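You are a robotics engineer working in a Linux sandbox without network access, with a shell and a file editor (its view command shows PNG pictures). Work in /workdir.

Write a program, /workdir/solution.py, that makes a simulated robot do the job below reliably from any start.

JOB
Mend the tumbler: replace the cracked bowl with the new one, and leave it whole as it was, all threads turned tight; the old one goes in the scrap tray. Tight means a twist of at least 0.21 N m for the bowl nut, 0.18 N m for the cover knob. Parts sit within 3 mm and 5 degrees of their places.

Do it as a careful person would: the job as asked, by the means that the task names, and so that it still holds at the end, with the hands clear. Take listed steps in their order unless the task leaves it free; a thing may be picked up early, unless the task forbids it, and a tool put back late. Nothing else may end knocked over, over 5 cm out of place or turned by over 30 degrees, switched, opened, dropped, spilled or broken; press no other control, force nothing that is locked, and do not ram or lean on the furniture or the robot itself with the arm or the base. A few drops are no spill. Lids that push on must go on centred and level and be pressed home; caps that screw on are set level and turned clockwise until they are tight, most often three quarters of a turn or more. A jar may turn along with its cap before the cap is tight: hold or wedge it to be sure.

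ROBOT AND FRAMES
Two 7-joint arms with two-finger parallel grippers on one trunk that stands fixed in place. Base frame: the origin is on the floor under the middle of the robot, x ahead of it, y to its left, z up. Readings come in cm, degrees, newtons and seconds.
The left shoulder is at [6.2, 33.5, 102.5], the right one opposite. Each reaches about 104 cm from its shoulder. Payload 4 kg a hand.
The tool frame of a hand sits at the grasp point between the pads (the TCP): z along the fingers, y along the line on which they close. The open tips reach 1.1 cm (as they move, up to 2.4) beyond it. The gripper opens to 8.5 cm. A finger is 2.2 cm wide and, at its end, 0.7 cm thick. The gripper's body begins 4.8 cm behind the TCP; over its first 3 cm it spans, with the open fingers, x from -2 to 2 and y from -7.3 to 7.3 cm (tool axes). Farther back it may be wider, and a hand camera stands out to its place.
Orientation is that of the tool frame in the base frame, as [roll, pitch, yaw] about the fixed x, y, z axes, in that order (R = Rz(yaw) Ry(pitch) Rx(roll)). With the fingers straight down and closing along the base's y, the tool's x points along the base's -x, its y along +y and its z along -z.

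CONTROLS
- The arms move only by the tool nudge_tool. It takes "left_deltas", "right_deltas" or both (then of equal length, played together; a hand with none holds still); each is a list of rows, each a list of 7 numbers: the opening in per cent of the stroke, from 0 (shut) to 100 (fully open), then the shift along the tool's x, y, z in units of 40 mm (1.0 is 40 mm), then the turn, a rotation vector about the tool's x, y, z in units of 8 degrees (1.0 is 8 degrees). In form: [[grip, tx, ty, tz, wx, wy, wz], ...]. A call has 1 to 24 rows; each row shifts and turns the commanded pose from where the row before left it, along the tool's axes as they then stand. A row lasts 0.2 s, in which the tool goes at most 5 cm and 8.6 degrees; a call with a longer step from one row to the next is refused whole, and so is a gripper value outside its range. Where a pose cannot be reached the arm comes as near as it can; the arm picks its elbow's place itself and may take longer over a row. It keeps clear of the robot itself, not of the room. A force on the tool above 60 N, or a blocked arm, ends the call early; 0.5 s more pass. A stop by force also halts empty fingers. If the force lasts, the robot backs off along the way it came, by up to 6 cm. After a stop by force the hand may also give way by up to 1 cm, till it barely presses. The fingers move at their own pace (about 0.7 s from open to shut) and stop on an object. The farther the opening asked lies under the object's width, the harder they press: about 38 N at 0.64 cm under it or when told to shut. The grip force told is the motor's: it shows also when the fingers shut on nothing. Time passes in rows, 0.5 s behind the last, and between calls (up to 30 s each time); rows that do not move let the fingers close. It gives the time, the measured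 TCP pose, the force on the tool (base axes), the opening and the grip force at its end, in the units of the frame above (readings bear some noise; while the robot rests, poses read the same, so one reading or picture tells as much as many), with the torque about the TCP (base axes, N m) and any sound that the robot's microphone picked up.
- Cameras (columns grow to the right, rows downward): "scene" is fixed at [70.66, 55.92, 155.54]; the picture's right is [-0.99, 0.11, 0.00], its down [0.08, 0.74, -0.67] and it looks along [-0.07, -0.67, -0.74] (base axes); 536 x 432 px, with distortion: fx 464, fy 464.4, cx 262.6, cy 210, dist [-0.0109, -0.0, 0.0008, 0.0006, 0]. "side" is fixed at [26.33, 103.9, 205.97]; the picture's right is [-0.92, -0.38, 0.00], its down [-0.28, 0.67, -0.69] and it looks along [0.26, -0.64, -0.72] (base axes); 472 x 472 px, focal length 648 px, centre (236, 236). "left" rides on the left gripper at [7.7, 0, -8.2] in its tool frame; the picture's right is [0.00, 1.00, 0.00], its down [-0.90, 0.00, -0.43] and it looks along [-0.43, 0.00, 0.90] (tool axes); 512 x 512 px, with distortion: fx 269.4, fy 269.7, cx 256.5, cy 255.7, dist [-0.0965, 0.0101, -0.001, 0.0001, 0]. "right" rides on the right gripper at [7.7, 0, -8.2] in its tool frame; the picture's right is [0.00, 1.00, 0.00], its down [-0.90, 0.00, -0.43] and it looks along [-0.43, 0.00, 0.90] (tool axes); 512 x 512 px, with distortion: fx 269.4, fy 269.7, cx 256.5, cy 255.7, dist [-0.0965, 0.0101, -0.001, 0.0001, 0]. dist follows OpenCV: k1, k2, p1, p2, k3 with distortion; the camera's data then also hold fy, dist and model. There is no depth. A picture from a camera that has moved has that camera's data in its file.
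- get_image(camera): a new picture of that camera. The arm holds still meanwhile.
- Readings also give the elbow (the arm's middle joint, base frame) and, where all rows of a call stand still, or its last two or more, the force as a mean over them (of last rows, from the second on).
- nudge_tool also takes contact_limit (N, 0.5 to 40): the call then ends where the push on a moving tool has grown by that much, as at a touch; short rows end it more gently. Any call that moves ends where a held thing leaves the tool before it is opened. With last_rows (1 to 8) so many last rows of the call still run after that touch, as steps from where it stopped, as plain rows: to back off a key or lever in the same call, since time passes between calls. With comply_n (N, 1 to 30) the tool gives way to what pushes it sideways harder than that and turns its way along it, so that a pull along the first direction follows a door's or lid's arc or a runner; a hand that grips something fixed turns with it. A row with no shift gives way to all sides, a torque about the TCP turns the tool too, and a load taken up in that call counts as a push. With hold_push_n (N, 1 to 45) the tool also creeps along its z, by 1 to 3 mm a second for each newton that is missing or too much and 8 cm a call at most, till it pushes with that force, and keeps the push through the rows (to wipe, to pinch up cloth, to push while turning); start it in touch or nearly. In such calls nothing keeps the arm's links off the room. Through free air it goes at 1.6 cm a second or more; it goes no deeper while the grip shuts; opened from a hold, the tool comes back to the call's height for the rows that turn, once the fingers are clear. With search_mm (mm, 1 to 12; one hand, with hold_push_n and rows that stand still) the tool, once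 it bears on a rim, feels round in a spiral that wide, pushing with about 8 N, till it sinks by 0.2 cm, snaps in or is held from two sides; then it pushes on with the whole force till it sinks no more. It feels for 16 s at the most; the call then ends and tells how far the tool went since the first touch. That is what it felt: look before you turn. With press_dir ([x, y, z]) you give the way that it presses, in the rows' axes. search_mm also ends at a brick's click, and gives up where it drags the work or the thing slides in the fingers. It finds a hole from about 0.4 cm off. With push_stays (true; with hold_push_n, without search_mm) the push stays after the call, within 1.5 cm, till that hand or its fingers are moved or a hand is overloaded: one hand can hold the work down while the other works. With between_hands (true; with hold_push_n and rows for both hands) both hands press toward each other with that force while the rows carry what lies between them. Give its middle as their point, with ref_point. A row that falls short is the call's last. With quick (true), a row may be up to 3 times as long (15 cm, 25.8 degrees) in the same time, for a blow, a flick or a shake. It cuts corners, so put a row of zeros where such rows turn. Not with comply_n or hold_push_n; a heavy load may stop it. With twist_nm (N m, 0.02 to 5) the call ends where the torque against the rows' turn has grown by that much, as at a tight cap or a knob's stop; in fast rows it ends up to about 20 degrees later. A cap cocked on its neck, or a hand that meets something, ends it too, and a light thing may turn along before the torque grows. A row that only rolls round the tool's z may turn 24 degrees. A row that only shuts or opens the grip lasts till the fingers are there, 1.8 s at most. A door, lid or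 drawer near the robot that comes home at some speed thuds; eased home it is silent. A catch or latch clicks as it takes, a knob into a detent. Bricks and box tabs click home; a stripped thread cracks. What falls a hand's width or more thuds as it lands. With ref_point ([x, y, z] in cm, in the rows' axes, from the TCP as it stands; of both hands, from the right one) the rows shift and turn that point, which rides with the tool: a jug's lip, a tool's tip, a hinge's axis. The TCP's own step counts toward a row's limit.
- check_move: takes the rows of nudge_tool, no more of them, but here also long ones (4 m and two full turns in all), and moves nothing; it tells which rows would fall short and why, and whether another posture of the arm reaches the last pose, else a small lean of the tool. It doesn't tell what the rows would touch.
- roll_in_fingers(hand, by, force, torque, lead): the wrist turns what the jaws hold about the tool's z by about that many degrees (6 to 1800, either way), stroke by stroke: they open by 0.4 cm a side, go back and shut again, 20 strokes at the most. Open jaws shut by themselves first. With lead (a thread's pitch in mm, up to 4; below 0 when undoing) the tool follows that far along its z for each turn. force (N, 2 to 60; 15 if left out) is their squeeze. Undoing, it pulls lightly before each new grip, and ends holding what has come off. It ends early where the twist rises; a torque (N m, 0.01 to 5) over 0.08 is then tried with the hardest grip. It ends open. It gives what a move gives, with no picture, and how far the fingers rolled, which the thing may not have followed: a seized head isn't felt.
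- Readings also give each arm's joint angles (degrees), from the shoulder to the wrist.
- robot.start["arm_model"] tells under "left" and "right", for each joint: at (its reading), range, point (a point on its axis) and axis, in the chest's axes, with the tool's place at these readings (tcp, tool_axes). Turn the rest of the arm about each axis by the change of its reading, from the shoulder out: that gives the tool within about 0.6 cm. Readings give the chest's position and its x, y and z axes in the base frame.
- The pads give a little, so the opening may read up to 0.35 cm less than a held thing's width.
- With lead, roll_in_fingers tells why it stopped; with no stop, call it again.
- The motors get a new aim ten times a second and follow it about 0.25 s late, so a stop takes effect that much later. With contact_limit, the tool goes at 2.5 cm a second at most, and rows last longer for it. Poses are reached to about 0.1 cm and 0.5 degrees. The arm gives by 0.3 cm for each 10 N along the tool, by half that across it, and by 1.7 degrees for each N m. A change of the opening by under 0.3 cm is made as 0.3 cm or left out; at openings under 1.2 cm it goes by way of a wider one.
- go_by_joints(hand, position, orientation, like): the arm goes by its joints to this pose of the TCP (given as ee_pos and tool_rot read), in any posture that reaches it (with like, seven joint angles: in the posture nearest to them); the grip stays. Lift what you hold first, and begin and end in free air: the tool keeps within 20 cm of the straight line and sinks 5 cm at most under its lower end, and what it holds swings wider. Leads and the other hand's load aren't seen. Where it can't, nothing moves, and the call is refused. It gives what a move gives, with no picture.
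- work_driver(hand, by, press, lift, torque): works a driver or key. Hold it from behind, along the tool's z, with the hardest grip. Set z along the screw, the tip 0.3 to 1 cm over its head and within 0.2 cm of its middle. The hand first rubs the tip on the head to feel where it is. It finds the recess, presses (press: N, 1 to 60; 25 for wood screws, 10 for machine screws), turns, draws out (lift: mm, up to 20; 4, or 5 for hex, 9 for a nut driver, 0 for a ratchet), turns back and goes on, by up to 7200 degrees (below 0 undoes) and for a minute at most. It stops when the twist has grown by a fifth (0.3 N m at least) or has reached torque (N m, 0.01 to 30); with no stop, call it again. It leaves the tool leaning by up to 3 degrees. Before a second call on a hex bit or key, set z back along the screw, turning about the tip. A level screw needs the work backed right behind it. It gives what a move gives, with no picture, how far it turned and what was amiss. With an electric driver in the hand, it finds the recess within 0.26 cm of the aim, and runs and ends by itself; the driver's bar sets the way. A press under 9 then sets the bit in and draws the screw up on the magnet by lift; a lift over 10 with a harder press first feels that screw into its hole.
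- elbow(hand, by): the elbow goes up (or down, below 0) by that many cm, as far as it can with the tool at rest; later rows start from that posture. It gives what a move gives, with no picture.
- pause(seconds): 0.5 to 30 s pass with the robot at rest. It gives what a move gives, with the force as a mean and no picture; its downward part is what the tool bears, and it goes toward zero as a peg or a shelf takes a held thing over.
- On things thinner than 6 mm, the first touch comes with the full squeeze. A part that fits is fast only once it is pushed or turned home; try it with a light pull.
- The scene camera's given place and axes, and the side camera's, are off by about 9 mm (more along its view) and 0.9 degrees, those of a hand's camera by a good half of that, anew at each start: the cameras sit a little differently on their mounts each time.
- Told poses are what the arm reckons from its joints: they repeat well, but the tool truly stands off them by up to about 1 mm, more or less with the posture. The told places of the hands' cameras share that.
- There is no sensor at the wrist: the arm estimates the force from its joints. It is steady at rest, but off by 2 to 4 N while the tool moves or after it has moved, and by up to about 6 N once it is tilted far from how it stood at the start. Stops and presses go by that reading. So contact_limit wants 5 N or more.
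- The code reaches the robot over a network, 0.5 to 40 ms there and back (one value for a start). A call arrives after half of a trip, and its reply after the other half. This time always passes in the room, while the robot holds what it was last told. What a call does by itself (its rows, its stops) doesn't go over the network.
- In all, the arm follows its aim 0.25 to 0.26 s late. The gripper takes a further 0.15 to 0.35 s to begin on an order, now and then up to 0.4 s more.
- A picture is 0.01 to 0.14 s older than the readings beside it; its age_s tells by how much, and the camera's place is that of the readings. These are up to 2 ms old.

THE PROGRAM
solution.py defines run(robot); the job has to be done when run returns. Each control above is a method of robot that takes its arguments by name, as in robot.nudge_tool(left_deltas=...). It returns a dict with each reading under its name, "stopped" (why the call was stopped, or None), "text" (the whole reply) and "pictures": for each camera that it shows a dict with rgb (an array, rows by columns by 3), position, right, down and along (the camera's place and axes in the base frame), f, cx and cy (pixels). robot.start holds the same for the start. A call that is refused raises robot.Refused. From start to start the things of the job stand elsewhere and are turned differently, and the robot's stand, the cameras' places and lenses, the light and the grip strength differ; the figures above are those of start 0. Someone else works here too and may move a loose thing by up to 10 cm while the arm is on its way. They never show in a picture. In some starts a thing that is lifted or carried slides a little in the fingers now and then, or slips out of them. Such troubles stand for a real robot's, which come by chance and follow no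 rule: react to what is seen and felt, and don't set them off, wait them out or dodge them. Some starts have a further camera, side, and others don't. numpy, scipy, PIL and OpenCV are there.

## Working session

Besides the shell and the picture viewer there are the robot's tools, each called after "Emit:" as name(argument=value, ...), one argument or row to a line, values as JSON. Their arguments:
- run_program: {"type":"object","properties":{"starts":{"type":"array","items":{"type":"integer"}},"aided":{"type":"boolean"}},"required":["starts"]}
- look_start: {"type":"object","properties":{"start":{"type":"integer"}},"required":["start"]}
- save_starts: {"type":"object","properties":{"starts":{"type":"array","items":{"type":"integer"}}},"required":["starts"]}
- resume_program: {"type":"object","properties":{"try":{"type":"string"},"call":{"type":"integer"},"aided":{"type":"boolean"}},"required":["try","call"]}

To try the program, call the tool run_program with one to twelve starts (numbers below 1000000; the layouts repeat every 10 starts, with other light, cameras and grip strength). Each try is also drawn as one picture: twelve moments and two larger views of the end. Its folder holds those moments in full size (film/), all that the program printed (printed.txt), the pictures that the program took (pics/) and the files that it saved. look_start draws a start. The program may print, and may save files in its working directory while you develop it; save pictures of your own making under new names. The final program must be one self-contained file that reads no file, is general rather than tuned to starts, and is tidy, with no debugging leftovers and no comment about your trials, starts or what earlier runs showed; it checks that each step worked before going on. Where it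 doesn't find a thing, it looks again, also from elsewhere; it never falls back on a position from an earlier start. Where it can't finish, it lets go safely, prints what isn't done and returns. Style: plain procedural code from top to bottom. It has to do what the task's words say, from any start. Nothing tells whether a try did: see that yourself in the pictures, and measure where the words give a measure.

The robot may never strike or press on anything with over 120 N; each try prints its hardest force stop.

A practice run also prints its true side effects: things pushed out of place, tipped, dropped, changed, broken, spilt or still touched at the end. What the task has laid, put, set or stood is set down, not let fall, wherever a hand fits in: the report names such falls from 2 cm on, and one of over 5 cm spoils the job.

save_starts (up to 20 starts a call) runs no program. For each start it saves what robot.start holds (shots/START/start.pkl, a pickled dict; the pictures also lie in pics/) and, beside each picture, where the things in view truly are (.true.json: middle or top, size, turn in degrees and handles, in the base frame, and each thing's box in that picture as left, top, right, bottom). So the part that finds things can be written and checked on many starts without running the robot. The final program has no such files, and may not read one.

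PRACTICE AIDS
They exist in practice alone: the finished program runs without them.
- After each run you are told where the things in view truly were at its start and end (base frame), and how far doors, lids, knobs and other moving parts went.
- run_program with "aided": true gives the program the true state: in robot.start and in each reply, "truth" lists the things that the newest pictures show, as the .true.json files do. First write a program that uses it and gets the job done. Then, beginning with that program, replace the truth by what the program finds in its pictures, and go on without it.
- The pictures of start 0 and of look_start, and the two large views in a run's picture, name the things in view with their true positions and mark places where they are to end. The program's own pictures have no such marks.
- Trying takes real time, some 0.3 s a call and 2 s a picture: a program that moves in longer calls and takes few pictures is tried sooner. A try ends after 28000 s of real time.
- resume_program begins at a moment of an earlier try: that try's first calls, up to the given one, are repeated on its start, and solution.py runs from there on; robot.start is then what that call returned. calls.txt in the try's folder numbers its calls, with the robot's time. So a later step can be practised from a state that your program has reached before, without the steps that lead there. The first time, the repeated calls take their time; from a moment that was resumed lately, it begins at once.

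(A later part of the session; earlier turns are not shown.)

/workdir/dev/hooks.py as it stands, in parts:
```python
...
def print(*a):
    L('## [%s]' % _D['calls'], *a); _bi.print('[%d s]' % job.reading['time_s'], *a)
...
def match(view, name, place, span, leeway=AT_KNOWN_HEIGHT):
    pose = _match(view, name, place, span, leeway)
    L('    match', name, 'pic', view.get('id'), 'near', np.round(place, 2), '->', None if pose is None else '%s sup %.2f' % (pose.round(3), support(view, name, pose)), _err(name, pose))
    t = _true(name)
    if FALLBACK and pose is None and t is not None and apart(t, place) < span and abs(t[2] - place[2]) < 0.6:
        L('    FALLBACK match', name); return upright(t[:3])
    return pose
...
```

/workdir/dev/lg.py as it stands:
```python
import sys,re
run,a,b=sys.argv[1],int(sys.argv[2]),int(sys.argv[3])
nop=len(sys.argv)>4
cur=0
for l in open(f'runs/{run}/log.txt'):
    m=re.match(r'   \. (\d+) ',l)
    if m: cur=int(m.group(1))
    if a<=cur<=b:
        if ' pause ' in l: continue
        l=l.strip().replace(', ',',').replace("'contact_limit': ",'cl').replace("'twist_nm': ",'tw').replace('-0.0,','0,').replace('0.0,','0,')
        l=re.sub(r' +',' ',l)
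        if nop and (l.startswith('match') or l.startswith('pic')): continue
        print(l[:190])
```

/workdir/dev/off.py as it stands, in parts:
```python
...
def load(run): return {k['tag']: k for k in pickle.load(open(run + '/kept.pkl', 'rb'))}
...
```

```bash
cd /workdir; python3 - <<'EOF'
import re,numpy as np
for s in (22,24,25,26,27,28,29,30,31,32,33,34):
    out=[];g=None;last=None
    for l in open(f'runs/011_start{s}/log.txt'):
        m=re.match(r'X (\w+) t (\S+) rel \[(.*?)\] at \[(.*?)\] tilt (\d+) w (\S+) g (\S+)',l)
        if m:
            rel=np.array(m[3].split(),float); at=np.array(m[4].split(','),float)
            if m[1]=='gripped':
                g=rel; grip=m[7]
                if np.linalg.norm(at-last)>0.4: out.append(f'MOVED {last} {at} t{m[2]}')
            elif m[1]=='before':
                if last is not None and np.linalg.norm((at-last)[:2])>0.6: out.append(f'moved {last} {at}')
                last=at
            elif np.linalg.norm(rel-g)>0.2 or int(m[5])>1: out.append(f'{m[1]} t{m[2]} d{(rel-g).round(1)} tilt{m[5]} w{m[6]}')
        elif l.startswith(('##','X roll','X yaws','AIMERR')) or 'AIM off' in l or 'FALLBACK' in l: out.append(l.strip()[:420] if s in (24,25) or not l.startswith('X roll') else l.strip()[-150:])
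    print('==',s,'grip',grip); print('   '+'\n   '.join(out))
EOF
for s in 22 30 33; do grep -B6 "slipped" runs/011_start$s/log.txt | cut -c1-220; done
```

```text
== 22 grip 34.8
   AIM off [-0.11 -0.1  -0.14] False
   AIM off [-0.26 -0.11  0.07] False
   AIM off [-0.29 -0.04 -0.06] False
   ## [30] Setback: the new bowl slipped out of the fingers.
   moved [ 73.7 -40.1  78.4] [ 68.  -46.   78.4]
== 24 grip 41.4
   lifted t107.5 d[-0.1  0.  -1.3] tilt0 w3.2
   carried t110.7 d[-0.1 -0.  -1.2] tilt0 w3.2
   AIM off [0.   0.04 0.21] False
   AIM off [-0.04  0.03  0.27] False
   AIM off [ 0.   -0.03  0.22] False
   AIM off [-0.01 -0.01  0.22] False
   X roll time_s: 292.0 | left_ee_pos: [37.94, 35.99, 114.01] | left_tool_rot: [-179.8, 31.9, 145.0] | left_wrist_force: [-2.4, -0.4, -1.7] | left_mean force: [-2.37, -0.51, -1.65] | left_wrist_torque: [-0.05, -0.32, 0.29] | left_width: 8.52 | left_grasp_force: 0.0 | left_joint angles: [82.2, -50.4, 42.2, 109.3, 35.7, 77.3, 175.2] | left_elbow: [2.3, 64.89 ['fingers rolled: 25.0']
   X yaws {'vibratory tumbler base': -57.0, 'cover knob': -57.0}
   AIMERR [-0.018 -0.002  0.009 55.   ] [0.05  0.048 0.054 0.   ]
== 25 grip 41.8
   AIM off [-0.05  0.17  0.09] False
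   AIM off [-0.15  0.15  0.08] False
   AIM off [-0.17  0.1   0.05] False
   AIM off [-0.2   0.07  0.01] False
   X roll time_s: 277.4 | left_ee_pos: [38.0, 35.97, 114.01] | left_tool_rot: [-179.9, 32.2, 144.9] | left_wrist_force: [1.5, 0.5, -0.7] | left_mean force: [1.47, 0.52, -0.66] | left_wrist_torque: [-0.07, 0.06, 0.01] | left_width: 8.52 | left_grasp_force: 0.0 | left_joint angles: [82.0, -50.4, 42.2, 109.5, 35.7, 76.9, 175.3] | left_elbow: [2.21, 64.9, 129. ['fingers rolled: 40.0']
   X yaws {'vibratory tumbler base': -88.0, 'cover knob': -88.0}
   AIMERR [-0.02   0.014  0.003 55.   ] [0.045 0.046 0.048 0.   ]
== 26 grip 38.8
   AIM off [-0.24 -0.02  0.06] False
   AIM off [-0.2  -0.03  0.09] False
   AIM off [-0.23  0.02  0.04] False
   AIM off [ 0.09 -0.06  0.24] False
   AIM off [-0.16  0.14 -0.11] False
   AIM off [-0.16  0.11 -0.09] False
   AIM off [-0.17  0.16 -0.08] False
   AIM off [-0.27  0.19 -0.11] False
   AIM off [-0.17  0.09 -0.14] False
   AIM off [-0.14  0.15 -0.04] False
   AIM off [-0.19  0.05 -0.14] False
   AIM off [-0.2   0.04 -0.13] False
   AIM off [-0.21 -0.01 -0.03] False
   2 | left_grasp_force: 0.0 | left_joint angles: [-76.9, 60.9, -144.2, 107.7, 51.1, 92.6, 157.2] | left_elbow: [12.7, 68.99, 12 ['fingers rolled: 40.0']
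   X yaws {'vibratory tumbler base': -68.0, 'cover knob': -68.0}
   AIMERR [-0.021 -0.005 -0.011 55.   ] [0.061 0.058 0.06  0.   ]
== 27 grip 34.8
   AIM off [-0.2  -0.06  0.07] False
   AIM off [-0.2  -0.05  0.09] False
   AIM off [-0.24 -0.05  0.07] False
   AIM off [-0.2  -0.04  0.13] False
   AIM off [-0.11  0.04 -0.16] False
   AIM off [-0.14  0.14  0.1 ] False
   AIM off [-0.22  0.02  0.01] False
   AIM off [-0.2   0.01 -0.05] False
    8.52 | left_grasp_force: 0.1 | left_joint angles: [-74.6, 62.1, -145.8, 107.6, 52.3, 95.3, 155.0] | left_elbow: [14.19, 69.1 ['fingers rolled: 40.0']
   X yaws {'vibratory tumbler base': -107.0, 'cover knob': -107.0}
   AIMERR [-0.031 -0.003 -0.013 55.   ] [0.051 0.035 0.037 0.   ]
== 28 grip 35.8
   AIM off [ 0.06 -0.12  0.21] False
   AIM off [-0.19  0.08  0.11] False
   AIM off [-0.18  0.    0.09] False
   AIM off [-0.2  -0.06  0.02] False
   AIM off [-0.22  0.    0.11] False
   AIM off [-0.16 -0.13 -0.  ] False
   AIM off [-0.31  0.01 -0.01] False
    | left_grasp_force: 0.0 | left_joint angles: [-73.5, 62.7, -146.3, 107.6, 52.9, 96.1, 154.3] | left_elbow: [14.9, 69.19, 122 ['fingers rolled: 40.0']
   X yaws {'vibratory tumbler base': -88.0, 'cover knob': -88.0}
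   AIMERR [-0.032 -0.009  0.019 55.   ] [0.061 0.033 0.052 0.   ]
== 29 grip 44.7
   AIM off [-0.05 -0.19  0.12] False
   AIM off [-0.16  0.11  0.09] False
   .51 | left_grasp_force: 0.1 | left_joint angles: [-75.4, 61.4, -144.9, 107.3, 51.6, 94.1, 156.0] | left_elbow: [13.59, 69.02, ['fingers rolled: 40.0']
   X yaws {'vibratory tumbler base': -123.0, 'cover knob': -123.0}
   AIMERR [-0.016  0.    -0.021 55.   ] [0.052 0.046 0.046 0.   ]
== 30 grip 45.2
   AIM off [0.12 0.18 0.14] False
   AIM off [0.16 0.1  0.11] False
   AIM off [0.13 0.24 0.18] False
   AIM off [0.17 0.14 0.17] False
   AIM off [0.14 0.13 0.25] False
   AIM off [0.24 0.2  0.13] False
   AIM off [0.2  0.16 0.1 ] False
   AIM off [0.14 0.28 0.12] False
   AIM off [-0.23 -0.    0.03] False
   AIM off [-0.2   0.03  0.04] False
   AIM off [-0.16  0.02  0.13] False
   ## [111] Setback: the new bowl slipped out of the fingers.
== 31 grip 40.7
   AIM off [ 0.03  0.2  -0.19] False
   AIM off [ 0.02  0.22 -0.17] False
   AIM off [-0.08  0.23 -0.16] False
   AIM off [-0.22 -0.02  0.12] False
   AIM off [-0.14  0.03 -0.15] False
   AIM off [-0.07 -0.01 -0.2 ] False
   AIM off [-0.22  0.13  0.01] False
   AIM off [-0.16  0.11  0.08] False
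   AIM off [ 0.25 -0.09 -0.  ] False
   AIM off [ 0.29 -0.07 -0.08] False
   AIM off [ 0.28 -0.11 -0.08] False
   h: 8.53 | left_grasp_force: 0.0 | left_joint angles: [-76.0, 61.5, -144.9, 107.6, 51.7, 93.7, 156.5] | left_elbow: [13.2, 69. ['fingers rolled: 40.0']
   X yaws {'vibratory tumbler base': -34.0, 'cover knob': -34.0}
   AIMERR [-0.005  0.018 -0.017 55.   ] [0.086 0.061 0.072 0.   ]
== 32 grip 42.8
   AIM off [ 0.08 -0.15  0.18] False
   AIM off [ 0.15 -0.11  0.14] False
   AIM off [-0.19  0.06  0.02] False
   AIM off [-0.22  0.04  0.09] False
   AIM off [-0.12  0.05 -0.16] False
   AIM off [-0.21  0.    0.03] False
   AIM off [-0.24  0.1   0.06] False
   AIM off [-0.19 -0.04 -0.06] False
   AIM off [-0.21  0.01  0.  ] False
   AIM off [-0.23  0.02  0.  ] False
   AIM off [-0.23 -0.04 -0.07] False
   AIM off [-0.28  0.03  0.03] False
   AIM off [-0.2   0.01  0.05] False
   AIM off [-0.09 -0.11  0.18] False
   AIM off [-0.01  0.    0.3 ] False
   AIM off [-0.22  0.07  0.02] False
   AIM off [-0.16 -0.11 -0.06] False
   AIM off [-0.23 -0.03  0.05] False
   AIM off [-0.2  -0.05 -0.05] False
   AIM off [-0.2   0.02  0.02] False
   left_grasp_force: 0.1 | left_joint angles: [-76.6, 60.9, -144.4, 107.6, 51.2, 92.9, 157.1] | left_elbow: [12.89, 69.01, 123.3 ['fingers rolled: 40.0']
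   X yaws {'vibratory tumbler base': -105.0, 'cover knob': -105.0}
   AIMERR [-0.043 -0.013 -0.007 55.   ] [0.079 0.04  0.063 0.   ]
== 33 grip 35.7
   AIM off [0.03 0.1  0.18] False
   ## [48] Setback: the new bowl slipped out of the fingers.
== 34 grip 33.7
   AIM off [ 0.22 -0.07  0.04] False
   AIM off [ 0.21 -0.04  0.06] False
   AIM off [ 0.21 -0.05  0.16] False
   AIM off [ 0.24 -0.03  0.09] False
   AIM off [ 0.23 -0.03  0.16] False
   AIM off [ 0.19 -0.11  0.19] False
   AIM off [ 0.14 -0.11  0.11] False
   AIM off [ 0.18 -0.12  0.22] False
   AIM off [ 0.14 -0.14  0.22] False
   AIM off [ 0.06 -0.04  0.2 ] False
    | left_grasp_force: 0.0 | left_joint angles: [82.1, -50.1, 42.3, 109.3, 35.7, 77.1, 175.2] | left_elbow: [2.32, 64.8, 129.8] ['fingers rolled: 40.0']
   X yaws {'vibratory tumbler base': -57.0, 'cover knob': -57.0}
   AIMERR [ 0.017 -0.018  0.021 55.   ] [0.082 0.047 0.07  0.   ]
   . 25 n x12 g55 [-2.25, -0.0, 4.83, 0.0, 0.0, 0.0] {'contact_limit': 7} t51 p[73.15, -40.19, 80.6] r[179.7, -25.0, -5.9] F[-1.1, 1.6, 2.2] T-0.14 w4.72  
   . 26 n x1 g20 [0.0, 0.0, 0.0, 0.0, 0.0, 0.0]  t52 p[73.15, -40.18, 80.7] r[179.7, -25.1, -5.9] F[-1.2, 1.9, 2.9] T-0.1 w3.21  
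X gripped t 52.5 rel [ 0.55 -0.02 -2.3 ] at [73.7, -40.2, 78.4] tilt 0 w 3.21 g 34.8
   . 28 n x17 g20 [3.47, 0.0, -7.44, 0.0, 0.0, 0.0] {'contact_limit': 12} t56 p[73.09, -40.16, 88.89] r[179.7, -25.0, -5.9] F[-1.6, 1.7, -0.5] T-0.25 w3.21  
X lifted t 56.5 rel [ 0.51 -0.04 -2.29] at [73.6, -40.2, 86.6] tilt 0 w 3.21 g 34.9
   . 30 n x5 g20 [-3.12, 8.75, -10.28, 0.0, 0.0, 0.0]  t58 p[65.03, -48.02, 96.84] r[179.8, -25.1, -5.9] F[-1.1, 1.6, 1.6] T-0.12 w1.72 STOP stopped in row 5 (right hand): the held thing left the tool; the commanded pose
## [30] Setback: the new bowl slipped out of the fingers.
   . 107 n x5 g20 [-3.66, 8.23, -10.53, 0.0, 0.0, 0.0]  t159 p[54.34, -43.11, 96.96] r[-179.9, -24.9, -1.8] F[0.1, 1.0, -0.8] T-0.06 w3.17  
  AIM off [-0.16  0.02  0.13] False
   . 108 n x5 g20 [3.66, -8.23, 10.53, 0.0, 0.0, 0.0]  t160 p[62.39, -35.04, 88.84] r[-180.0, -24.9, -1.7] F[0.1, 0.4, -1.9] T0.17 w3.17  
X carried t 160.2 rel [ 0.81  0.04 -2.24] at [63.2, -35.0, 86.6] tilt 0 w 3.17 g 45.0
   . 110 n x1 g20 [-0.09, 0.0, -0.04, -0.0, -0.0, 0.0]  t161 p[62.27, -35.07, 88.79] r[180.0, -24.9, -1.8] F[2.5, 1.2, -1.8] T0.11 w3.17  
   . 111 n x14 g20 [-2.83, -0.0, 6.07, 0.0, 0.0, 0.0] {'contact_limit': 6} t164 p[62.25, -35.11, 83.23] r[-180.0, -24.9, -1.7] F[1.9, 1.4, 0.8] T0.26 w1.68 STOP stopped in row 12 (right hand): the held thing left the too
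## [111] Setback: the new bowl slipped out of the fingers.
   . 43 n x1 g55 [0.03, -0.01, 0.01, 0.01, 0.0, -0.01]  t73 p[58.35, -39.93, 86.02] r[179.8, -25.2, -6.9] F[-1.7, -0.4, 1.2] T-0.12 w4.69  
   . 44 n x1 g55 [0.16, 0.07, 0.01, 0.11, -0.2, 0.19]  t73 p[58.54, -40.11, 86.12] r[-179.9, -24.8, -7.1] F[-2.4, -1.1, 1.0] T-0.01 w4.69  
   . 45 n x12 g55 [-2.25, -0.0, 4.83, 0.0, 0.0, 0.0] {'contact_limit': 7} t76 p[58.5, -40.01, 80.71] r[-179.9, -24.7, -7.0] F[-0.9, -0.8, 0.8] T0.16 w4.69  
   . 46 n x1 g20 [0.0, 0.0, 0.0, 0.0, 0.0, 0.0]  t78 p[58.47, -40.03, 80.83] r[-179.9, -24.7, -7.1] F[-1.1, -1.4, 0.9] T0.08 w3.15  
X gripped t 77.5 rel [ 0.63 -0.07 -2.43] at [59.1, -40.1, 78.4] tilt 0 w 3.15 g 35.7
   . 48 n x17 g20 [3.5, 0.0, -7.51, 0.0, 0.0, 0.0] {'contact_limit': 12} t81 p[58.62, -40.07, 88.56] r[-179.9, -24.8, -7.1] F[-1.6, 0.4, 0.0] T-0.27 w1.68 STOP stopped in row 16 (right hand): the held thing left the tool
## [48] Setback: the new bowl slipped out of the fingers.
```

```bash
cd /workdir; python3 dev/lg.py 011_start34 18 48 x | grep -v "^X\|TRI\|STEP" | cut -c1-125;  python3 dev/lg.py 011_start32 18 36 x | grep -v "^X\|TRI\|STEP" | cut -c1-125; grep -E "^X roll" runs/011_start24/log.txt | cut -c1-50; tail -5 runs/011_start24/calls.txt
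```

```text
. 20 n x14 g55 [-9.36,4.98,39.11,0.99,-15.0,-1.56] t42 p[55.72,-31.91,86.12] r[179.8,-25.3,1.4] F[2.0,1.1,-0.2] T-0.05 w4.72
AIM off [ 0.14 -0.11 0.11] False
. 22 n x1 g55 [2.51,0.04,1.17,0.03,0,-0.07] t43 p[58.53,-31.87,86.23] r[179.9,-25.2,1.4] F[0.6,1.2,0.4] T-0.02 w4.72
AIM off [ 0.18 -0.12 0.22] False
. 24 n x1 g55 [-0.02,-0.01,-0.01,0,0,-0.01] t44 p[58.47,-31.89,86.23] r[179.8,-25.3,1.4] F[0.5,1.2,0.3] T-0.02 w4.72
AIM off [ 0.14 -0.14 0.22] False
. 25 n x1 g55 [-0.22,-0.15,0.14,0.42,-0.3,-0.48] t45 p[58.32,-31.67,86.01] r[-179.9,-24.9,2.2] F[0.9,1.0,0.6] T-0.01 w4.72
. 26 n x12 g55 [-2.25,0,4.83,0,0,0.0] {cl7} t48 p[58.28,-31.74,80.65] r[-179.9,-24.8,2.1] F[1.2,1.4,0.7] T0.15 w4.72
. 27 n x1 g20 [0,0,0,0,0,0.0] t49 p[58.27,-31.76,80.66] r[-179.9,-24.9,2.1] F[0.4,-0.1,0.8] T0.1 w3.2
. 29 n x17 g20 [3.46,0,-7.41,0,0,0.0] {cl12} t53 p[58.25,-31.73,88.86] r[-179.9,-24.9,2.1] F[0.1,1.4,-1.4] T-0.13 w3.2
. 31 n x5 g20 [-4.11,7.73,-10.74,0,0,0.0] t55 p[50.23,-39.76,96.94] r[-179.9,-25.0,2.2] F[1.5,1.3,-1.5] T-0.05 w3.2
. 32 n x5 g20 [4.11,-7.73,10.74,0,0,0.0] t56 p[58.17,-31.73,88.82] r[-180,-25.0,2.2] F[-0.4,1.1,-2.1] T-0.06 w3.2
. 34 n x1 g20 [-0.07,0,-0.03,0,0,0.0] t57 p[58.17,-31.71,88.87] r[-179.9,-25.0,2.2] F[0,1.5,-2.1] T-0.09 w3.2
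. 35 n x14 g20 [-2.83,0,6.07,0,0,0.0] {cl6} t60 p[58.12,-31.71,82.17] r[-179.9,-25.0,2.2] F[1.0,0.4,-0.9] T0.27 w3.2
. 36 n x13 g20 [-1.31,0,2.81,0,0,0.0] {cl6} t63 p[58.15,-31.7,80.63] r[180,-25.1,2.2] F[0.4,1.9,0.4] T0.03 w3.2 STOP stopped 
LOWER new bowl onto 74.91 above -0.03
. 37 n x1 g55 [0,0,0,0,0,0.0] t64 p[58.15,-31.7,80.62] r[180,-25.1,2.2] F[0.5,1.7,0.6] T0.04 w4.72
. 39 n x11 g55 [2.28,0,-4.87,0,0,0.0] {cl12} t67 p[58.18,-31.68,86.01] r[180,-25.1,2.2] F[1.6,1.5,-0.6] T-0.05 w4.72
. 40 n x1 g55 [-2.4,-0.07,-1.12,-0.12,-0.1,0.25] t68 p[55.48,-31.75,86.04] r[180,-25.2,2.2] F[1.2,1.2,-0.2] T-0.11 w4.72
. 42 n x1 g55 [2.46,0.06,1.15,0.02,0,-0.05] t68 p[58.22,-31.72,85.99] r[-180,-25.0,2.2] F[0.6,1.0,0.5] T0.06 w4.72
. 44 n x1 g55 [-0.02,-0.01,-0.01,0,0,-0.01] t69 p[58.22,-31.7,86.0] r[180,-25.1,2.2] F[0.9,1.4,0.8] T0.03 w4.72
. 45 n x12 g55 [-2.25,0,4.83,0,0,0.0] {cl7} t72 p[58.18,-31.68,80.67] r[180,-25.1,2.2] F[1.0,1.4,1.0] T-0.09 w4.72
. 46 n x1 g20 [0,0,0,0,0,0.0] t74 p[58.18,-31.7,80.66] r[-179.9,-25.1,2.2] F[1.2,0.4,0.7] T-0.05 w3.2
. 48 n x17 g20 [3.46,0,-7.41,0,0,0.0] {cl12} t78 p[58.12,-31.72,88.89] r[180,-25.1,2.2] F[0.7,0.9,-2.4] T0.03 w3.2
. 20 n x17 g55 [3.1,10.76,47.11,-2.99,-14.99,4.69] t46 p[69.88,-39.12,86.18] r[179.8,-25.3,-5.8] F[-1.4,-2.1,-0.2] T-0.03 w4.
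AIM off [ 0.08 -0.15 0.18] False
. 22 n x2 g55 [3.12,0.83,1.45,-0.05,0,0.1] t48 p[73.29,-40.24,86.14] r[179.9,-25.1,-5.8] F[-2.4,0,-1.1] T0.01 w4.71
AIM off [ 0.15 -0.11 0.14] False
. 24 n x1 g55 [-0.21,-0.09,0.06,0.16,-0.1,-0.13] t49 p[73.12,-40.15,85.96] r[179.8,-25.3,-5.8] F[-1.9,0.1,-0.8] T-0.16 w4.71
. 25 n x12 g55 [-2.25,0,4.83,0,0,0.0] {cl7} t52 p[73.11,-40.14,80.61] r[179.8,-25.2,-5.8] F[0.6,-1.2,-1.1] T0.08 w4.71
. 26 n x1 g20 [0,0,0,0,0,0.0] t53 p[73.12,-40.12,80.63] r[179.9,-25.2,-5.8] F[0.3,-0.6,-0.8] T0.09 w3.21
. 28 n x17 g20 [3.45,0,-7.4,0,0,0.0] {cl12} t57 p[73.02,-40.19,88.92] r[179.8,-25.3,-5.8] F[-0.4,0.3,-2.3] T0.03 w3.21
. 30 n x5 g20 [-3.12,8.75,-10.28,0,0,0.0] t59 p[64.96,-48.11,96.84] r[179.9,-25.2,-5.8] F[-0.3,-0.2,-1.0] T0.04 w3.21
. 31 n x5 g20 [3.12,-8.75,10.28,0,0,0.0] t60 p[73.08,-40.14,88.82] r[-179.9,-25.2,-5.8] F[-1.3,-0.4,-1.6] T0.0 w3.21
. 33 n x14 g20 [-2.83,0,6.07,0,0,0.0] {cl6} t64 p[73.04,-40.21,82.19] r[-179.9,-25.2,-5.8] F[-1.9,-0.3,-2.1] T0.03 w3.21
. 34 n x13 g20 [-1.31,0,2.81,0,0,0.0] {cl6} t66 p[73.11,-40.16,80.61] r[-180,-25.3,-5.7] F[0,0.5,-0.4] T0.01 w3.21 STOP stopp
LOWER new bowl onto 74.90 above -0.02
. 35 n x1 g55 [0,0,0,0,0,0.0] t67 p[73.11,-40.16,80.61] r[-180,-25.3,-5.7] F[-0.4,0.3,-0.7] T0.01 w4.71
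X roll time_s: 292.0 | left_ee_pos: [37.94, 35.99,
196 292.0 s roll_in_fingers
197 292.0 s get_image
198 293.3 s nudge_tool
199 294.8 s nudge_tool
200 296.1 s nudge_tool
```

```bash
cd /workdir; ls shots | head -3; python3 - <<'EOF'
import pickle,numpy as np,glob
from scipy.spatial.transform import Rotation as R
from scipy.optimize import minimize
f=sorted(glob.glob('shots/*/start.pkl'))[0]
s=pickle.load(open(f,'rb')); m=s['arm_model']['right']
print(m.keys() if isinstance(m,dict) else type(m))
J=m['joints'] if 'joints' in m else None
for j in J: print(j)
print(m['tcp'],m['tool_axes'])
def fk(q):
    p=np.array(m['tcp'],float); A=np.array(m['tool_axes'],float)
    for j,a in list(zip(J,q))[::-1]:
        r=R.from_rotvec(np.array(j['axis'])/np.linalg.norm(j['axis'])*np.radians(a-j['at'])).as_matrix()
        p=np.array(j['point'])+r@(p-np.array(j['point'])); A=A@r.T
    return p+s['chest position'],A
q0=np.array([j['at'] for j in J],float)
print(fk(q0))
for x,y in ((70.2,-12.2),(72,-12),(66,-14)):
    def cons(q):
        p,A=fk(q); return np.r_[p[:2]-[x,y],A[2][:2]*10]
    best=minimize(lambda q:-fk(q)[0][2],[6.8,57.7,-39.5,36.4,32.5,92.2,35.3],constraints=dict(type='eq',fun=cons),bounds=[j['range'] for j in J],method='SLSQP',options=dict(maxiter=500))
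    p,A=fk(best.x); print(p.round(2),best.x.round(0),np.linalg.norm(p+[0,0,31]-[6.2,-33.5,102.5]))
EOF
grep -h "TRI knob" runs/011_start*/log.txt | cut -c1-110
```

```text
0
1
10
dict_keys(['at', 'range', 'point', 'axis', 'slides', 'tcp', 'tool_axes'])
  TRI knob [62.077 -6.543 93.535  0.     0.     3.462] sup 1.00 0.87 err [0.08 0.06 0.04] axis [62.042 -6.566]
  TRI knob [ 68.043 -18.402  93.66    0.     -0.      0.257] sup 1.00 0.94 err [ 0.04 -0.    0.16] axis [ 68.0
  TRI knob [ 68.439 -15.98   93.433   0.     -0.      2.288] sup 1.00 0.84 err [ 0.14 -0.08 -0.07] axis [ 68.3
  TRI knob [61.54  -4.27  93.436 -0.     0.     4.569] sup 1.00 0.91 err [ 0.04  0.03 -0.06] axis [61.554 -4.2
  TRI knob [ 69.426 -13.201  93.512   0.      0.      0.194] sup 1.00 0.92 err [-0.07  0.1   0.01] axis [ 69.4
  TRI knob [ 67.892 -15.784  93.552   0.     -0.      2.86 ] sup 1.00 0.94 err [-0.01 -0.08  0.05] axis [ 67.8
  TRI knob [ 70.279 -12.053  93.583   0.     -0.     -0.382] sup 1.00 0.88 err [0.08 0.05 0.08] axis [ 70.291 
  TRI knob [ 66.476 -14.521  93.419   0.     -0.      4.72 ] sup 1.00 0.88 err [ 0.08  0.08 -0.08] axis [ 66.4
  TRI knob [62.075 -6.528 93.447  0.     0.     3.443] sup 1.00 0.88 err [ 0.08 -0.03 -0.05] axis [62.069 -6.5Traceback (most recent call last):
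  File "<stdin>", line 8, in <module>
TypeError: 'NoneType' object is not iterable
```

```bash
cd /workdir; cat > dev/kin.py <<'EOF'
import pickle,numpy as np,glob
from scipy.spatial.transform import Rotation as R
from scipy.optimize import minimize
s=pickle.load(open('/workdir/shots/0/start.pkl','rb')); m=s['arm_model']['right']
J=[dict(at=m['at'][i],range=m['range'][i],point=m['point'][i],axis=m['axis'][i]) for i in range(7)]
def fk(q):
    p=np.array(m['tcp'],float); A=np.array(m['tool_axes'],float)
    for j,a in list(zip(J,q))[::-1]:
        r=R.from_rotvec(np.array(j['axis'])/np.linalg.norm(j['axis'])*np.radians(a-j['at'])).as_matrix()
        p=np.array(j['point'])+r@(p-np.array(j['point'])); A=A@r.T
    return p+s['chest position'],A
if __name__=='__main__':
    for j in J: print(j)
    print(fk(np.array(m['at'],float)))
    for x,y in ((70.2,-12.2),(72,-12),(74,-12)):
        def cons(q):
            p,A=fk(q); return np.r_[p[:2]-[x,y],A[2][:2]*10]
        best=minimize(lambda q:-fk(q)[0][2],[6.8,57.7,-39.5,36.4,32.5,92.2,35.3],constraints=dict(type='eq',fun=cons),bounds=[j['range'] for j in J],method='SLSQP',options=dict(maxiter=500))
        p,A=fk(best.x); print(p.round(2),best.x.round(0),np.linalg.norm(p+[0,0,31]-[6.2,-33.5,102.5]))
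EOF
python3 dev/kin.py; grep -h "right_joint" runs/010_start20/log.txt | head -2
```

```text
{'at': -46.41, 'range': [-175.0, 175.0], 'point': [6.0, -33.0, -12.84], 'axis': [0.0, 0.0, 1.0]}
{'at': 33.7, 'range': [-126.0, 126.0], 'point': [5.61, -33.37, 0.0], 'axis': [0.7243, 0.6895, 0.0]}
{'at': -87.64, 'range': [-175.0, 175.0], 'point': [13.2, -42.26, 17.5], 'axis': [-0.3825, 0.4019, -0.832]}
{'at': 84.4, 'range': [2.0, 145.0], 'point': [20.9, -50.32, 35.36], 'axis': [-0.5434, 0.6304, 0.5543]}
{'at': 33.74, 'range': [-175.0, 175.0], 'point': [36.83, -36.96, 36.93], 'axis': [-0.781, -0.6218, -0.0585]}
{'at': 93.31, 'range': [-117.0, 117.0], 'point': [45.09, -30.36, 37.55], 'axis': [-0.6228, 0.7824, -0.0001]}
{'at': 141.49, 'range': [-175.0, 175.0], 'point': [45.09, -30.34, 20.81], 'axis': [-0.0006, -0.0003, 1.0]}
(array([ 45.09, -30.32, 109.07]), array([[-1.e+00, -2.e-04, -6.e-04],
       [-2.e-04,  1.e+00,  4.e-04],
       [ 6.e-04,  3.e-04, -1.e+00]]))
[ 70.2  -12.2  100.61] [ 17.  67. -35.   2.  34. 112.  35.] 73.46583940545067
[ 72.   -12.    96.09] [ 17.  70. -35.   2.  34. 108.  35.] 73.46091747618578
[ 74.   -12.    89.84] [ 17.  75. -35.   2.  34. 103.  35.] 73.45357110070097
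right_joint angles: [6.8, 57.7, -39.5, 36.4, 32.5, 92.2, 35.3]
right_joint angles: [6.9, 57.9, -39.4, 35.8, 32.3, 92.7, 35.2]
```

```bash
cd /workdir && cat dev/build.sh && cat dev/p1_head.py && cat dev/p2_vision.py
```

```text
#!/bin/bash
# build.sh [dev] [extra]
cd /workdir
cat dev/p1_head.py dev/p2_vision.py dev/p3_motion.py dev/p4_task.py > solution.py
if [ "$1" = dev ]; then cat dev/hooks.py $2 >> solution.py; fi
python3 -m py_compile solution.py && wc -l solution.py
"""Mend the tumbler with the right hand: strip it, swap the bowl, and build it up again.

Lengths are in cm and angles in degrees. The place of a part is the middle of its underside.
"""
from types import SimpleNamespace

import cv2
import numpy as np
from scipy.optimize import least_squares
from scipy.spatial.transform import Rotation

UP = np.array([0.0, 0.0, 1.0])

# The arm: its wrist must stay within ARM_SPAN of the shoulder.
SHOULDER = np.array([6.2, -33.5, 102.5])
ARM_SPAN = 72.5
HAND_LENGTH = 31.0
FINGERTIP = 2.3
OPEN, AJAR, SHUT = 55, 45, 20
EXACTLY = 0.13
# Balls that enclose the open hand and its camera: x, y, z in the tool frame, and radius.
HAND_BALLS = np.array([[0, 2.9, 1.2, 1.1], [0, -2.9, 1.2, 1.1], [0, 4.6, -3.5, 2.2], [0, -4.6, -3.5, 2.2],
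                       [7.7, 0, -8.2, 3.0], [0, 0, -9, 4.5], [0, 0, -18, 5.5]])

# Where the right hand stands to see the whole bench, and where the left one waits and watches the tray.
SURVEY_POINT, SURVEY_ANGLES = np.array([42.0, -27.0, 124.0]), [180, -40, 0]
SURVEY_JOINTS = [15, -10, 0, 90, 0, 60, 0]
WATCH_POINT, WATCH_ANGLES = np.array([38.0, 36.0, 114.0]), [180, 32, 145]

# The bench and the tumbler. Heights other than the table's own count from the table.
TABLE_HEIGHT = 74.0
BOARD_TOP = 0.9
TRAY_SIDE, TRAY_FLOOR, TRAY_TOP = 21.0, 0.4, 2.6
ROD_TOP = 20.6
THREAD_LENGTH = 0.48
THREAD_PITCH = 0.075
STROKE = 300.0

# rings: circles to look for (radius, height on the camera's side, height on the far side);
# seat: height of its place on the tumbler; grip: height of the pads on it; tilt: lean of the
# hand that takes it; twist: the least twist at which it is tight, in N m.
BOWL = dict(rings=[(7.8, 7.0, 7.0), (7.1, 7.0, 7.0), (1.55, 5.65, 5.65), (0.45, 5.65, 5.65)],
            height=7.0, seat=9.5, grip=4.5, tilt=25)
PARTS = {
    'base': dict(rings=[(5.6, 9.5, 9.5)], height=ROD_TOP, seat=0.0, colour='grey'),
    'old bowl': dict(BOWL, colour='grey'),
    'new bowl': dict(BOWL, colour='blue'),
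    'washer': dict(rings=[(1.48, 0.9, 0.9), (0.52, 0.9, 0.9)], height=0.9, seat=15.1, grip=1.15, tilt=0,
                   colour='grey'),
    'nut': dict(rings=[(1.47, 1.38, 1.38), (0.45, 1.38, 1.38)], height=1.4, seat=16.0, grip=1.15, tilt=0,
                colour='brass', twist=0.21),
    'cover': dict(rings=[(7.8, 0.85, 0.85), (0.33, 3.6, 3.6)], height=3.6, seat=15.9, grip=3.7, tilt=8,
                  colour='grey'),
    'knob': dict(rings=[(1.48, 0.4, 1.6), (1.48, 1.6, 1.6)], lobes=0.114, height=1.75, seat=19.5, grip=1.15, tilt=0,
                 colour='grey', twist=0.18),
}

# A pose is a place, the lean of the part's axis towards x and y, and the turn of its lobes.
# These say how far a fit may take each of the six from its guess.
AT_KNOWN_HEIGHT = np.array([5, 5, 0.002, 0.0002, 0.0002, 1])
AT_ANY_HEIGHT = np.array([5, 5, 2, 0.0002, 0.0002, 1])
AT_ANY_LEAN = np.array([5, 5, 2, 0.3, 0.3, 1])

# The part of the bench that is mapped.
CELL = 0.2
BENCH = np.stack(np.meshgrid(np.arange(38, 104, CELL), np.arange(-92, 46, CELL), indexing='ij'), -1)

job = SimpleNamespace()


class Setback(Exception):
    """A step went wrong and has to be begun again."""


def radius(name):
    return PARTS[name]['rings'][0][0]


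def at_height(point, z):
    return np.array([point[0], point[1], z])


def apart(a, b):
    """Level distance between points."""
    return np.linalg.norm(a[..., :2] - b[..., :2], axis=-1)


# ---------------------------------------------------------------- pictures

def view_of(picture):
    return dict(rgb=cv2.GaussianBlur(picture['rgb'].astype(np.float32), (0, 0), 0.7),
                at=np.array(picture['position'], float),
                axes=np.column_stack([picture['right'], picture['down'], picture['along']]),
                focal=np.array([picture['f'], picture.get('fy', picture['f'])]),
                centre=np.array([picture['cx'], picture['cy']]),
                dist=picture.get('dist', np.zeros(5)))


def mounted(view, mount):
    """The view of the right hand's camera, if that sits on the hand as mount says."""
    tcp, tool, _ = view['hand']
    return dict(view, at=tcp + tool @ mount[:3], axes=tool @ Rotation.from_rotvec(mount[3:]).as_matrix())


def look(camera='right'):
    view = view_of(job.robot.get_image(camera=camera)['pictures'][camera])
    if camera == 'right':
        view = mounted(dict(view, hand=(*tool_pose(), job.reading['right_width'])), job.mount)
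    return view


def project(view, points):
    local = (points - view['at']) @ view['axes']
    depth = np.maximum(local[..., 2], 1e-3)
    x, y = local[..., 0] / depth, local[..., 1] / depth
    k1, k2, p1, p2, k3 = view['dist']
    r2 = np.minimum(x * x + y * y, 4.0)
    gain = 1 + r2 * (k1 + r2 * (k2 + r2 * k3))
    bent = np.stack([x * gain + 2 * p1 * x * y + p2 * (r2 + 2 * x * x),
                     y * gain + p1 * (r2 + 2 * y * y) + 2 * p2 * x * y], -1)
    return bent * view['focal'] + view['centre']


def sample(view, pixels):
    """Colours at a table of pixel positions."""
    return cv2.remap(view['rgb'], pixels.astype(np.float32), None, cv2.INTER_LINEAR,
                     borderMode=cv2.BORDER_REPLICATE)


def in_sight(view, points):
    """Which points lie inside the picture and are not hidden by the camera's own gripper."""
    pixels = project(view, points)
    seen = np.all((pixels > 3) & (pixels < np.array(view['rgb'].shape[1::-1]) - 4), -1)
    if 'hand' in view:
        tcp, tool, width = view['hand']
        eye = (view['at'] - tcp) @ tool
        rays = (points - view['at']) @ tool
        for x, end in ((2.0, -2.0), (1.1, 2.4), (0.0, 2.4), (-1.1, 2.4), (-2.0, -2.0)):
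            share = (x - eye[0]) / np.minimum(rays[..., 0], -1e-6)
            out = np.abs(eye[1] + share * rays[..., 1]) - width / 2
            z = eye[2] + share * rays[..., 2]
            finger = (z < end) & (out > -0.1) & (out < 1.2 + 0.9 * (2.4 - z))
            seen &= (share > 1) | ~(finger | (z < -3.2))
    return seen


def colour_map(view, z):
    """Masks by colour of the bench as it would look from above if all of it stood at height z."""
    points = np.dstack([BENCH, np.full(BENCH.shape[:2], z)])
    seen = in_sight(view, points)
    smooth = cv2.GaussianBlur(sample(view, project(view, points)), (0, 0), 0.7)
    red, green, blue = np.moveaxis(np.log(smooth + 12), -1, 0)
    warmth, greenness = red - blue, green - (red + blue) / 2
    muted = np.abs(warmth - 0.03) < 0.3
    masks = dict(green=muted & (greenness > 0.07), grey=muted & (greenness <= 0.07), blue=warmth < -0.45,
                 red=(red - green > 0.55) & (green - blue < 0.35), brass=(warmth > 0.33) & (red - green < 0.4))
    return dict({colour: mask & seen for colour, mask in masks.items()}, warmth=warmth, greenness=greenness)


def share_within(mask, kernel):
    return cv2.filter2D(mask.astype(np.float32), -1, (kernel / kernel.sum()).astype(np.float32),
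                        borderType=cv2.BORDER_CONSTANT)


def patches(view, name, z):
    """Places at height z where the picture has a round patch of the part's size and colour, best first."""
    size = radius(name)
    mask = colour_map(view, z + PARTS[name]['rings'][0][2])[PARTS[name]['colour']]
    steps = CELL * np.arange(-int(1.3 * size / CELL) - 4, int(1.3 * size / CELL) + 5)
    distance = np.hypot(*np.meshgrid(steps, steps))
    score = share_within(mask, distance < size) - share_within(mask, (distance > size) & (distance < steps[-1]))
    found = []
    while len(found) < 6 and score.max() > 0.3:
        best = BENCH[np.unravel_index(np.argmax(score), score.shape)]
        found.append(at_height(best, z))
        score[apart(BENCH, best) < 1.5 * size] = 0
    return found


def distance_inside(mask):
    return CELL * cv2.distanceTransform(mask.astype(np.uint8), cv2.DIST_L2, 5)


def find_board(colours):
    """For each point of the bench, how far it lies inside the parts board: the greenest large field."""
    plain = colours['green'] & (colours['warmth'] < np.median(colours['warmth'][colours['green']]) + 0.12)
    count, labels = cv2.connectedComponents((distance_inside(plain) > 1.5).astype(np.uint8))
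    fields = [labels == label for label in range(1, count) if 150 < CELL ** 2 * np.sum(labels == label) < 900]
    board = np.zeros(plain.shape, np.uint8)
    if fields:
        field = max(fields, key=lambda mask: colours['greenness'][mask].mean())
        middle, sides, turn = cv2.minAreaRect(cv2.findNonZero(field.astype(np.uint8)))
        corners = cv2.boxPoints((middle, tuple(side + 2 * 2.5 / CELL for side in sides), turn))
        cv2.fillConvexPoly(board, np.round(corners).astype(np.int32), 1)
    return distance_inside(board) - distance_inside(1 - board)


def find_tray(view):
    """The middle of the red tray's floor, or None. What hides a part of the tray counts neither way."""
    masks = colour_map(view, job.table + TRAY_TOP - 0.5)
    steps = CELL * np.arange(-75, 76)
    x, y = np.meshgrid(steps, steps, indexing='ij')
    best, place = 0.3, None
    for turn in np.radians(np.arange(0, 90, 6)):
        out = np.maximum(np.abs(x * np.cos(turn) + y * np.sin(turn)), np.abs(y * np.cos(turn) - x * np.sin(turn)))
        score = share_within(1.0 * masks['red'] - masks['green'], out < TRAY_SIDE / 2)
        if score.max() > best:
            best = score.max()
            place = at_height(BENCH[np.unravel_index(np.argmax(score), score.shape)], job.table + TRAY_FLOOR)
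    return place


# ---------------------------------------------------------------- fitting a part's circles to a picture

def upright(place):
    return np.r_[place, 0.0, 0.0, 0.0]


def ring_points(view, name, pose):
    """Points round each circle of the part as this view shows it."""
    frame = Rotation.from_rotvec([-pose[4], pose[3], 0]).as_matrix()
    eye = (view['at'] - pose[:3]) @ frame
    rings = []
    for size, near, far in PARTS[name]['rings']:
        angle = np.linspace(0, 2 * np.pi, int(45 * np.sqrt(size)), endpoint=False)
        spokes = np.column_stack([np.cos(angle), np.sin(angle)])
        length = size + PARTS[name].get('lobes', 0) * np.cos(6 * angle - pose[5])
        height = far + (near - far) * np.clip((spokes @ eye[:2] - size) * 2 + 0.5, 0, 1)
        rings.append(pose[:3] + np.column_stack([spokes * length[:, None], height]) @ frame.T)
    return rings


def outline(view, name, pose):
    """The points of the part's circles, their outward directions in the picture, and which are in sight."""
    rings = ring_points(view, name, pose)
    along = np.vstack([project(view, np.roll(ring, -1, 0)) - project(view, np.roll(ring, 1, 0)) for ring in rings])
    normals = np.column_stack([-along[:, 1], along[:, 0]]) / (np.linalg.norm(along, axis=1)[:, None] + 1e-9)
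    points = np.vstack(rings)
    return points, normals, in_sight(view, points)


def contrast(view, pixels, step):
    return np.linalg.norm(sample(view, pixels + step) - sample(view, pixels - step), axis=-1)


def edge_likeness(view, pixels, normals):
    """Near 1 where the picture has an edge that lies across the normal."""
    across, along = contrast(view, pixels, normals), contrast(view, pixels, normals[:, ::-1] * [1, -1])
    return (across - along) / (across + along + 5)


def support(view, name, pose):
    """How much of the part's outline the picture bears out, from 0 to 1."""
    points, normals, seen = outline(view, name, pose)
    likeness = edge_likeness(view, project(view, points)[None], normals)[0]
    return np.sum(seen & (likeness > 0.3)) / max(seen.sum(), 0.4 * len(seen))


def scan(view, name, pose, span):
    """The pose, shifted by up to span each way, whose outline best meets the edges in the picture."""
    step = 1.2 * np.linalg.norm(view['at'] - pose[:3]) / view['focal'][0]
    steps = np.linspace(-span, span, 2 * min(int(span / step), 25) + 3)
    shifts = np.stack(np.meshgrid(steps, steps, [0.0]), -1).reshape(-1, 3)
    best, found = -np.inf, pose
    for phase in np.arange(6) * np.pi / 3 if 'lobes' in PARTS[name] else [0.0]:
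        points, normals, seen = outline(view, name, np.r_[pose[:5], phase])
        score = edge_likeness(view, project(view, points + shifts[:, None]), normals) @ seen
        if score.max() > best:
            best, found = score.max(), np.r_[pose[:3] + shifts[np.argmax(score)], pose[3:5], phase]
    return found


def nearest_edges(view, name, pose, reach):
    """The strongest edge within reach pixels of each outline point: its pixel, normal and weight."""
    points, normals, seen = outline(view, name, pose)
    steps = np.arange(-reach - 0.5, reach + 0.6, 0.5)
    pixels = project(view, points)
    slope = contrast(view, pixels[:, None] + steps[:, None] * normals[:, None], 0.7 * normals[:, None])
    peak = np.argmax(slope[:, 1:-1], 1) + 1
    before, top, after = (slope[np.arange(len(peak)), peak + k] for k in (-1, 0, 1))
    offset = steps[peak] + 0.25 * np.clip((before - after) / np.minimum(before - 2 * top + after, -1e-6), -1, 1)
    edges = pixels + offset[:, None] * normals
    crisp = (top >= np.maximum(before, after)) & (edge_likeness(view, edges[None], normals)[0] > 0.25)
    return edges, normals, (seen & crisp) * top / (top + 8)


def misfit(view, name, pose, edges, bloom=0.0):
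    pixels, normals, weights = edges
    points = np.vstack(ring_points(view, name, pose))
    return weights * (np.sum((project(view, points) - pixels) * normals, 1) + bloom)


def fit(views, name, guesses, leeway):
    """The one pose that best suits the edges in all the views, given a guess for each view."""
    first = pose = guesses[0]
    for reach in (3, 1.5):
        edges = [nearest_edges(view, name, guess, reach) for view, guess in zip(views, guesses)]
        pose = least_squares(
            lambda p: np.concatenate([misfit(v, name, p, e) for v, e in zip(views, edges)]
                                     + [0.3 * (p - first) / leeway]),
            pose, loss='soft_l1', f_scale=reach / 5, x_scale=np.minimum(leeway, 1), max_nfev=25).x
        guesses = [pose] * len(views)
    return pose


def match(view, name, place, span, leeway=AT_KNOWN_HEIGHT):
    """The pose of the part if the view shows it within span of this place, else None."""
    pose = fit([view], name, [scan(view, name, upright(place), span)], leeway)
    return pose if support(view, name, pose) > 0.55 else None


def sight(view, name, expected, levels):
    """The pose of the part: where it is expected, or else anywhere in the view at one of these heights."""
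    pose = match(view, name, expected, 0.7, AT_ANY_HEIGHT)
    if pose is not None:
        return pose
    others = [place for other, place in job.places.items() if other != name]
    poses = [match(view, name, place, 0.5 + 0.2 * radius(name), AT_ANY_HEIGHT)
             for level in levels for place in patches(view, name, level)
             if all(apart(place, other) > 2 for other in others)]
    return max((pose for pose in poses if pose is not None), key=lambda p: support(view, name, p), default=None)


def triangulate(above, aslant, name, seen):
    """The pose of a part that was seen from above, with its height from a second view; None if they differ."""
    second = match(aslant, name, seen[:3], 1.0)
    if second is None:
        return None
    pose = fit([above, aslant], name, [seen, second], AT_ANY_LEAN if radius(name) > 2 else AT_ANY_HEIGHT)
    return pose if min(support(view, name, pose) for view in (above, aslant)) > 0.5 else None


def calibrate(views, place):
    """Where the camera truly sits on the hand, and where the cover is, from views of it all round."""
    told = np.r_[job.mount, place, 0.3]
    leeway = np.array([0.5, 0.5, 0.8, 0.009, 0.009, 0.009, 5, 5, 0.02, 0.3])
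    values = told
    for reach in (30, 12, 4, 2):
        edges = [nearest_edges(mounted(view, values[:6]), 'cover', upright(values[6:9]), reach) for view in views]
        values = least_squares(
            lambda p: np.concatenate([misfit(mounted(v, p[:6]), 'cover', upright(p[6:9]), e, bloom=p[9])
                                      for v, e in zip(views, edges)] + [0.3 * (p - told) / leeway]),
            values, loss='cauchy', f_scale=max(0.5, reach / 8), x_scale=np.minimum(leeway, 1), max_nfev=40).x
    return values[:6], values[6:9]
```

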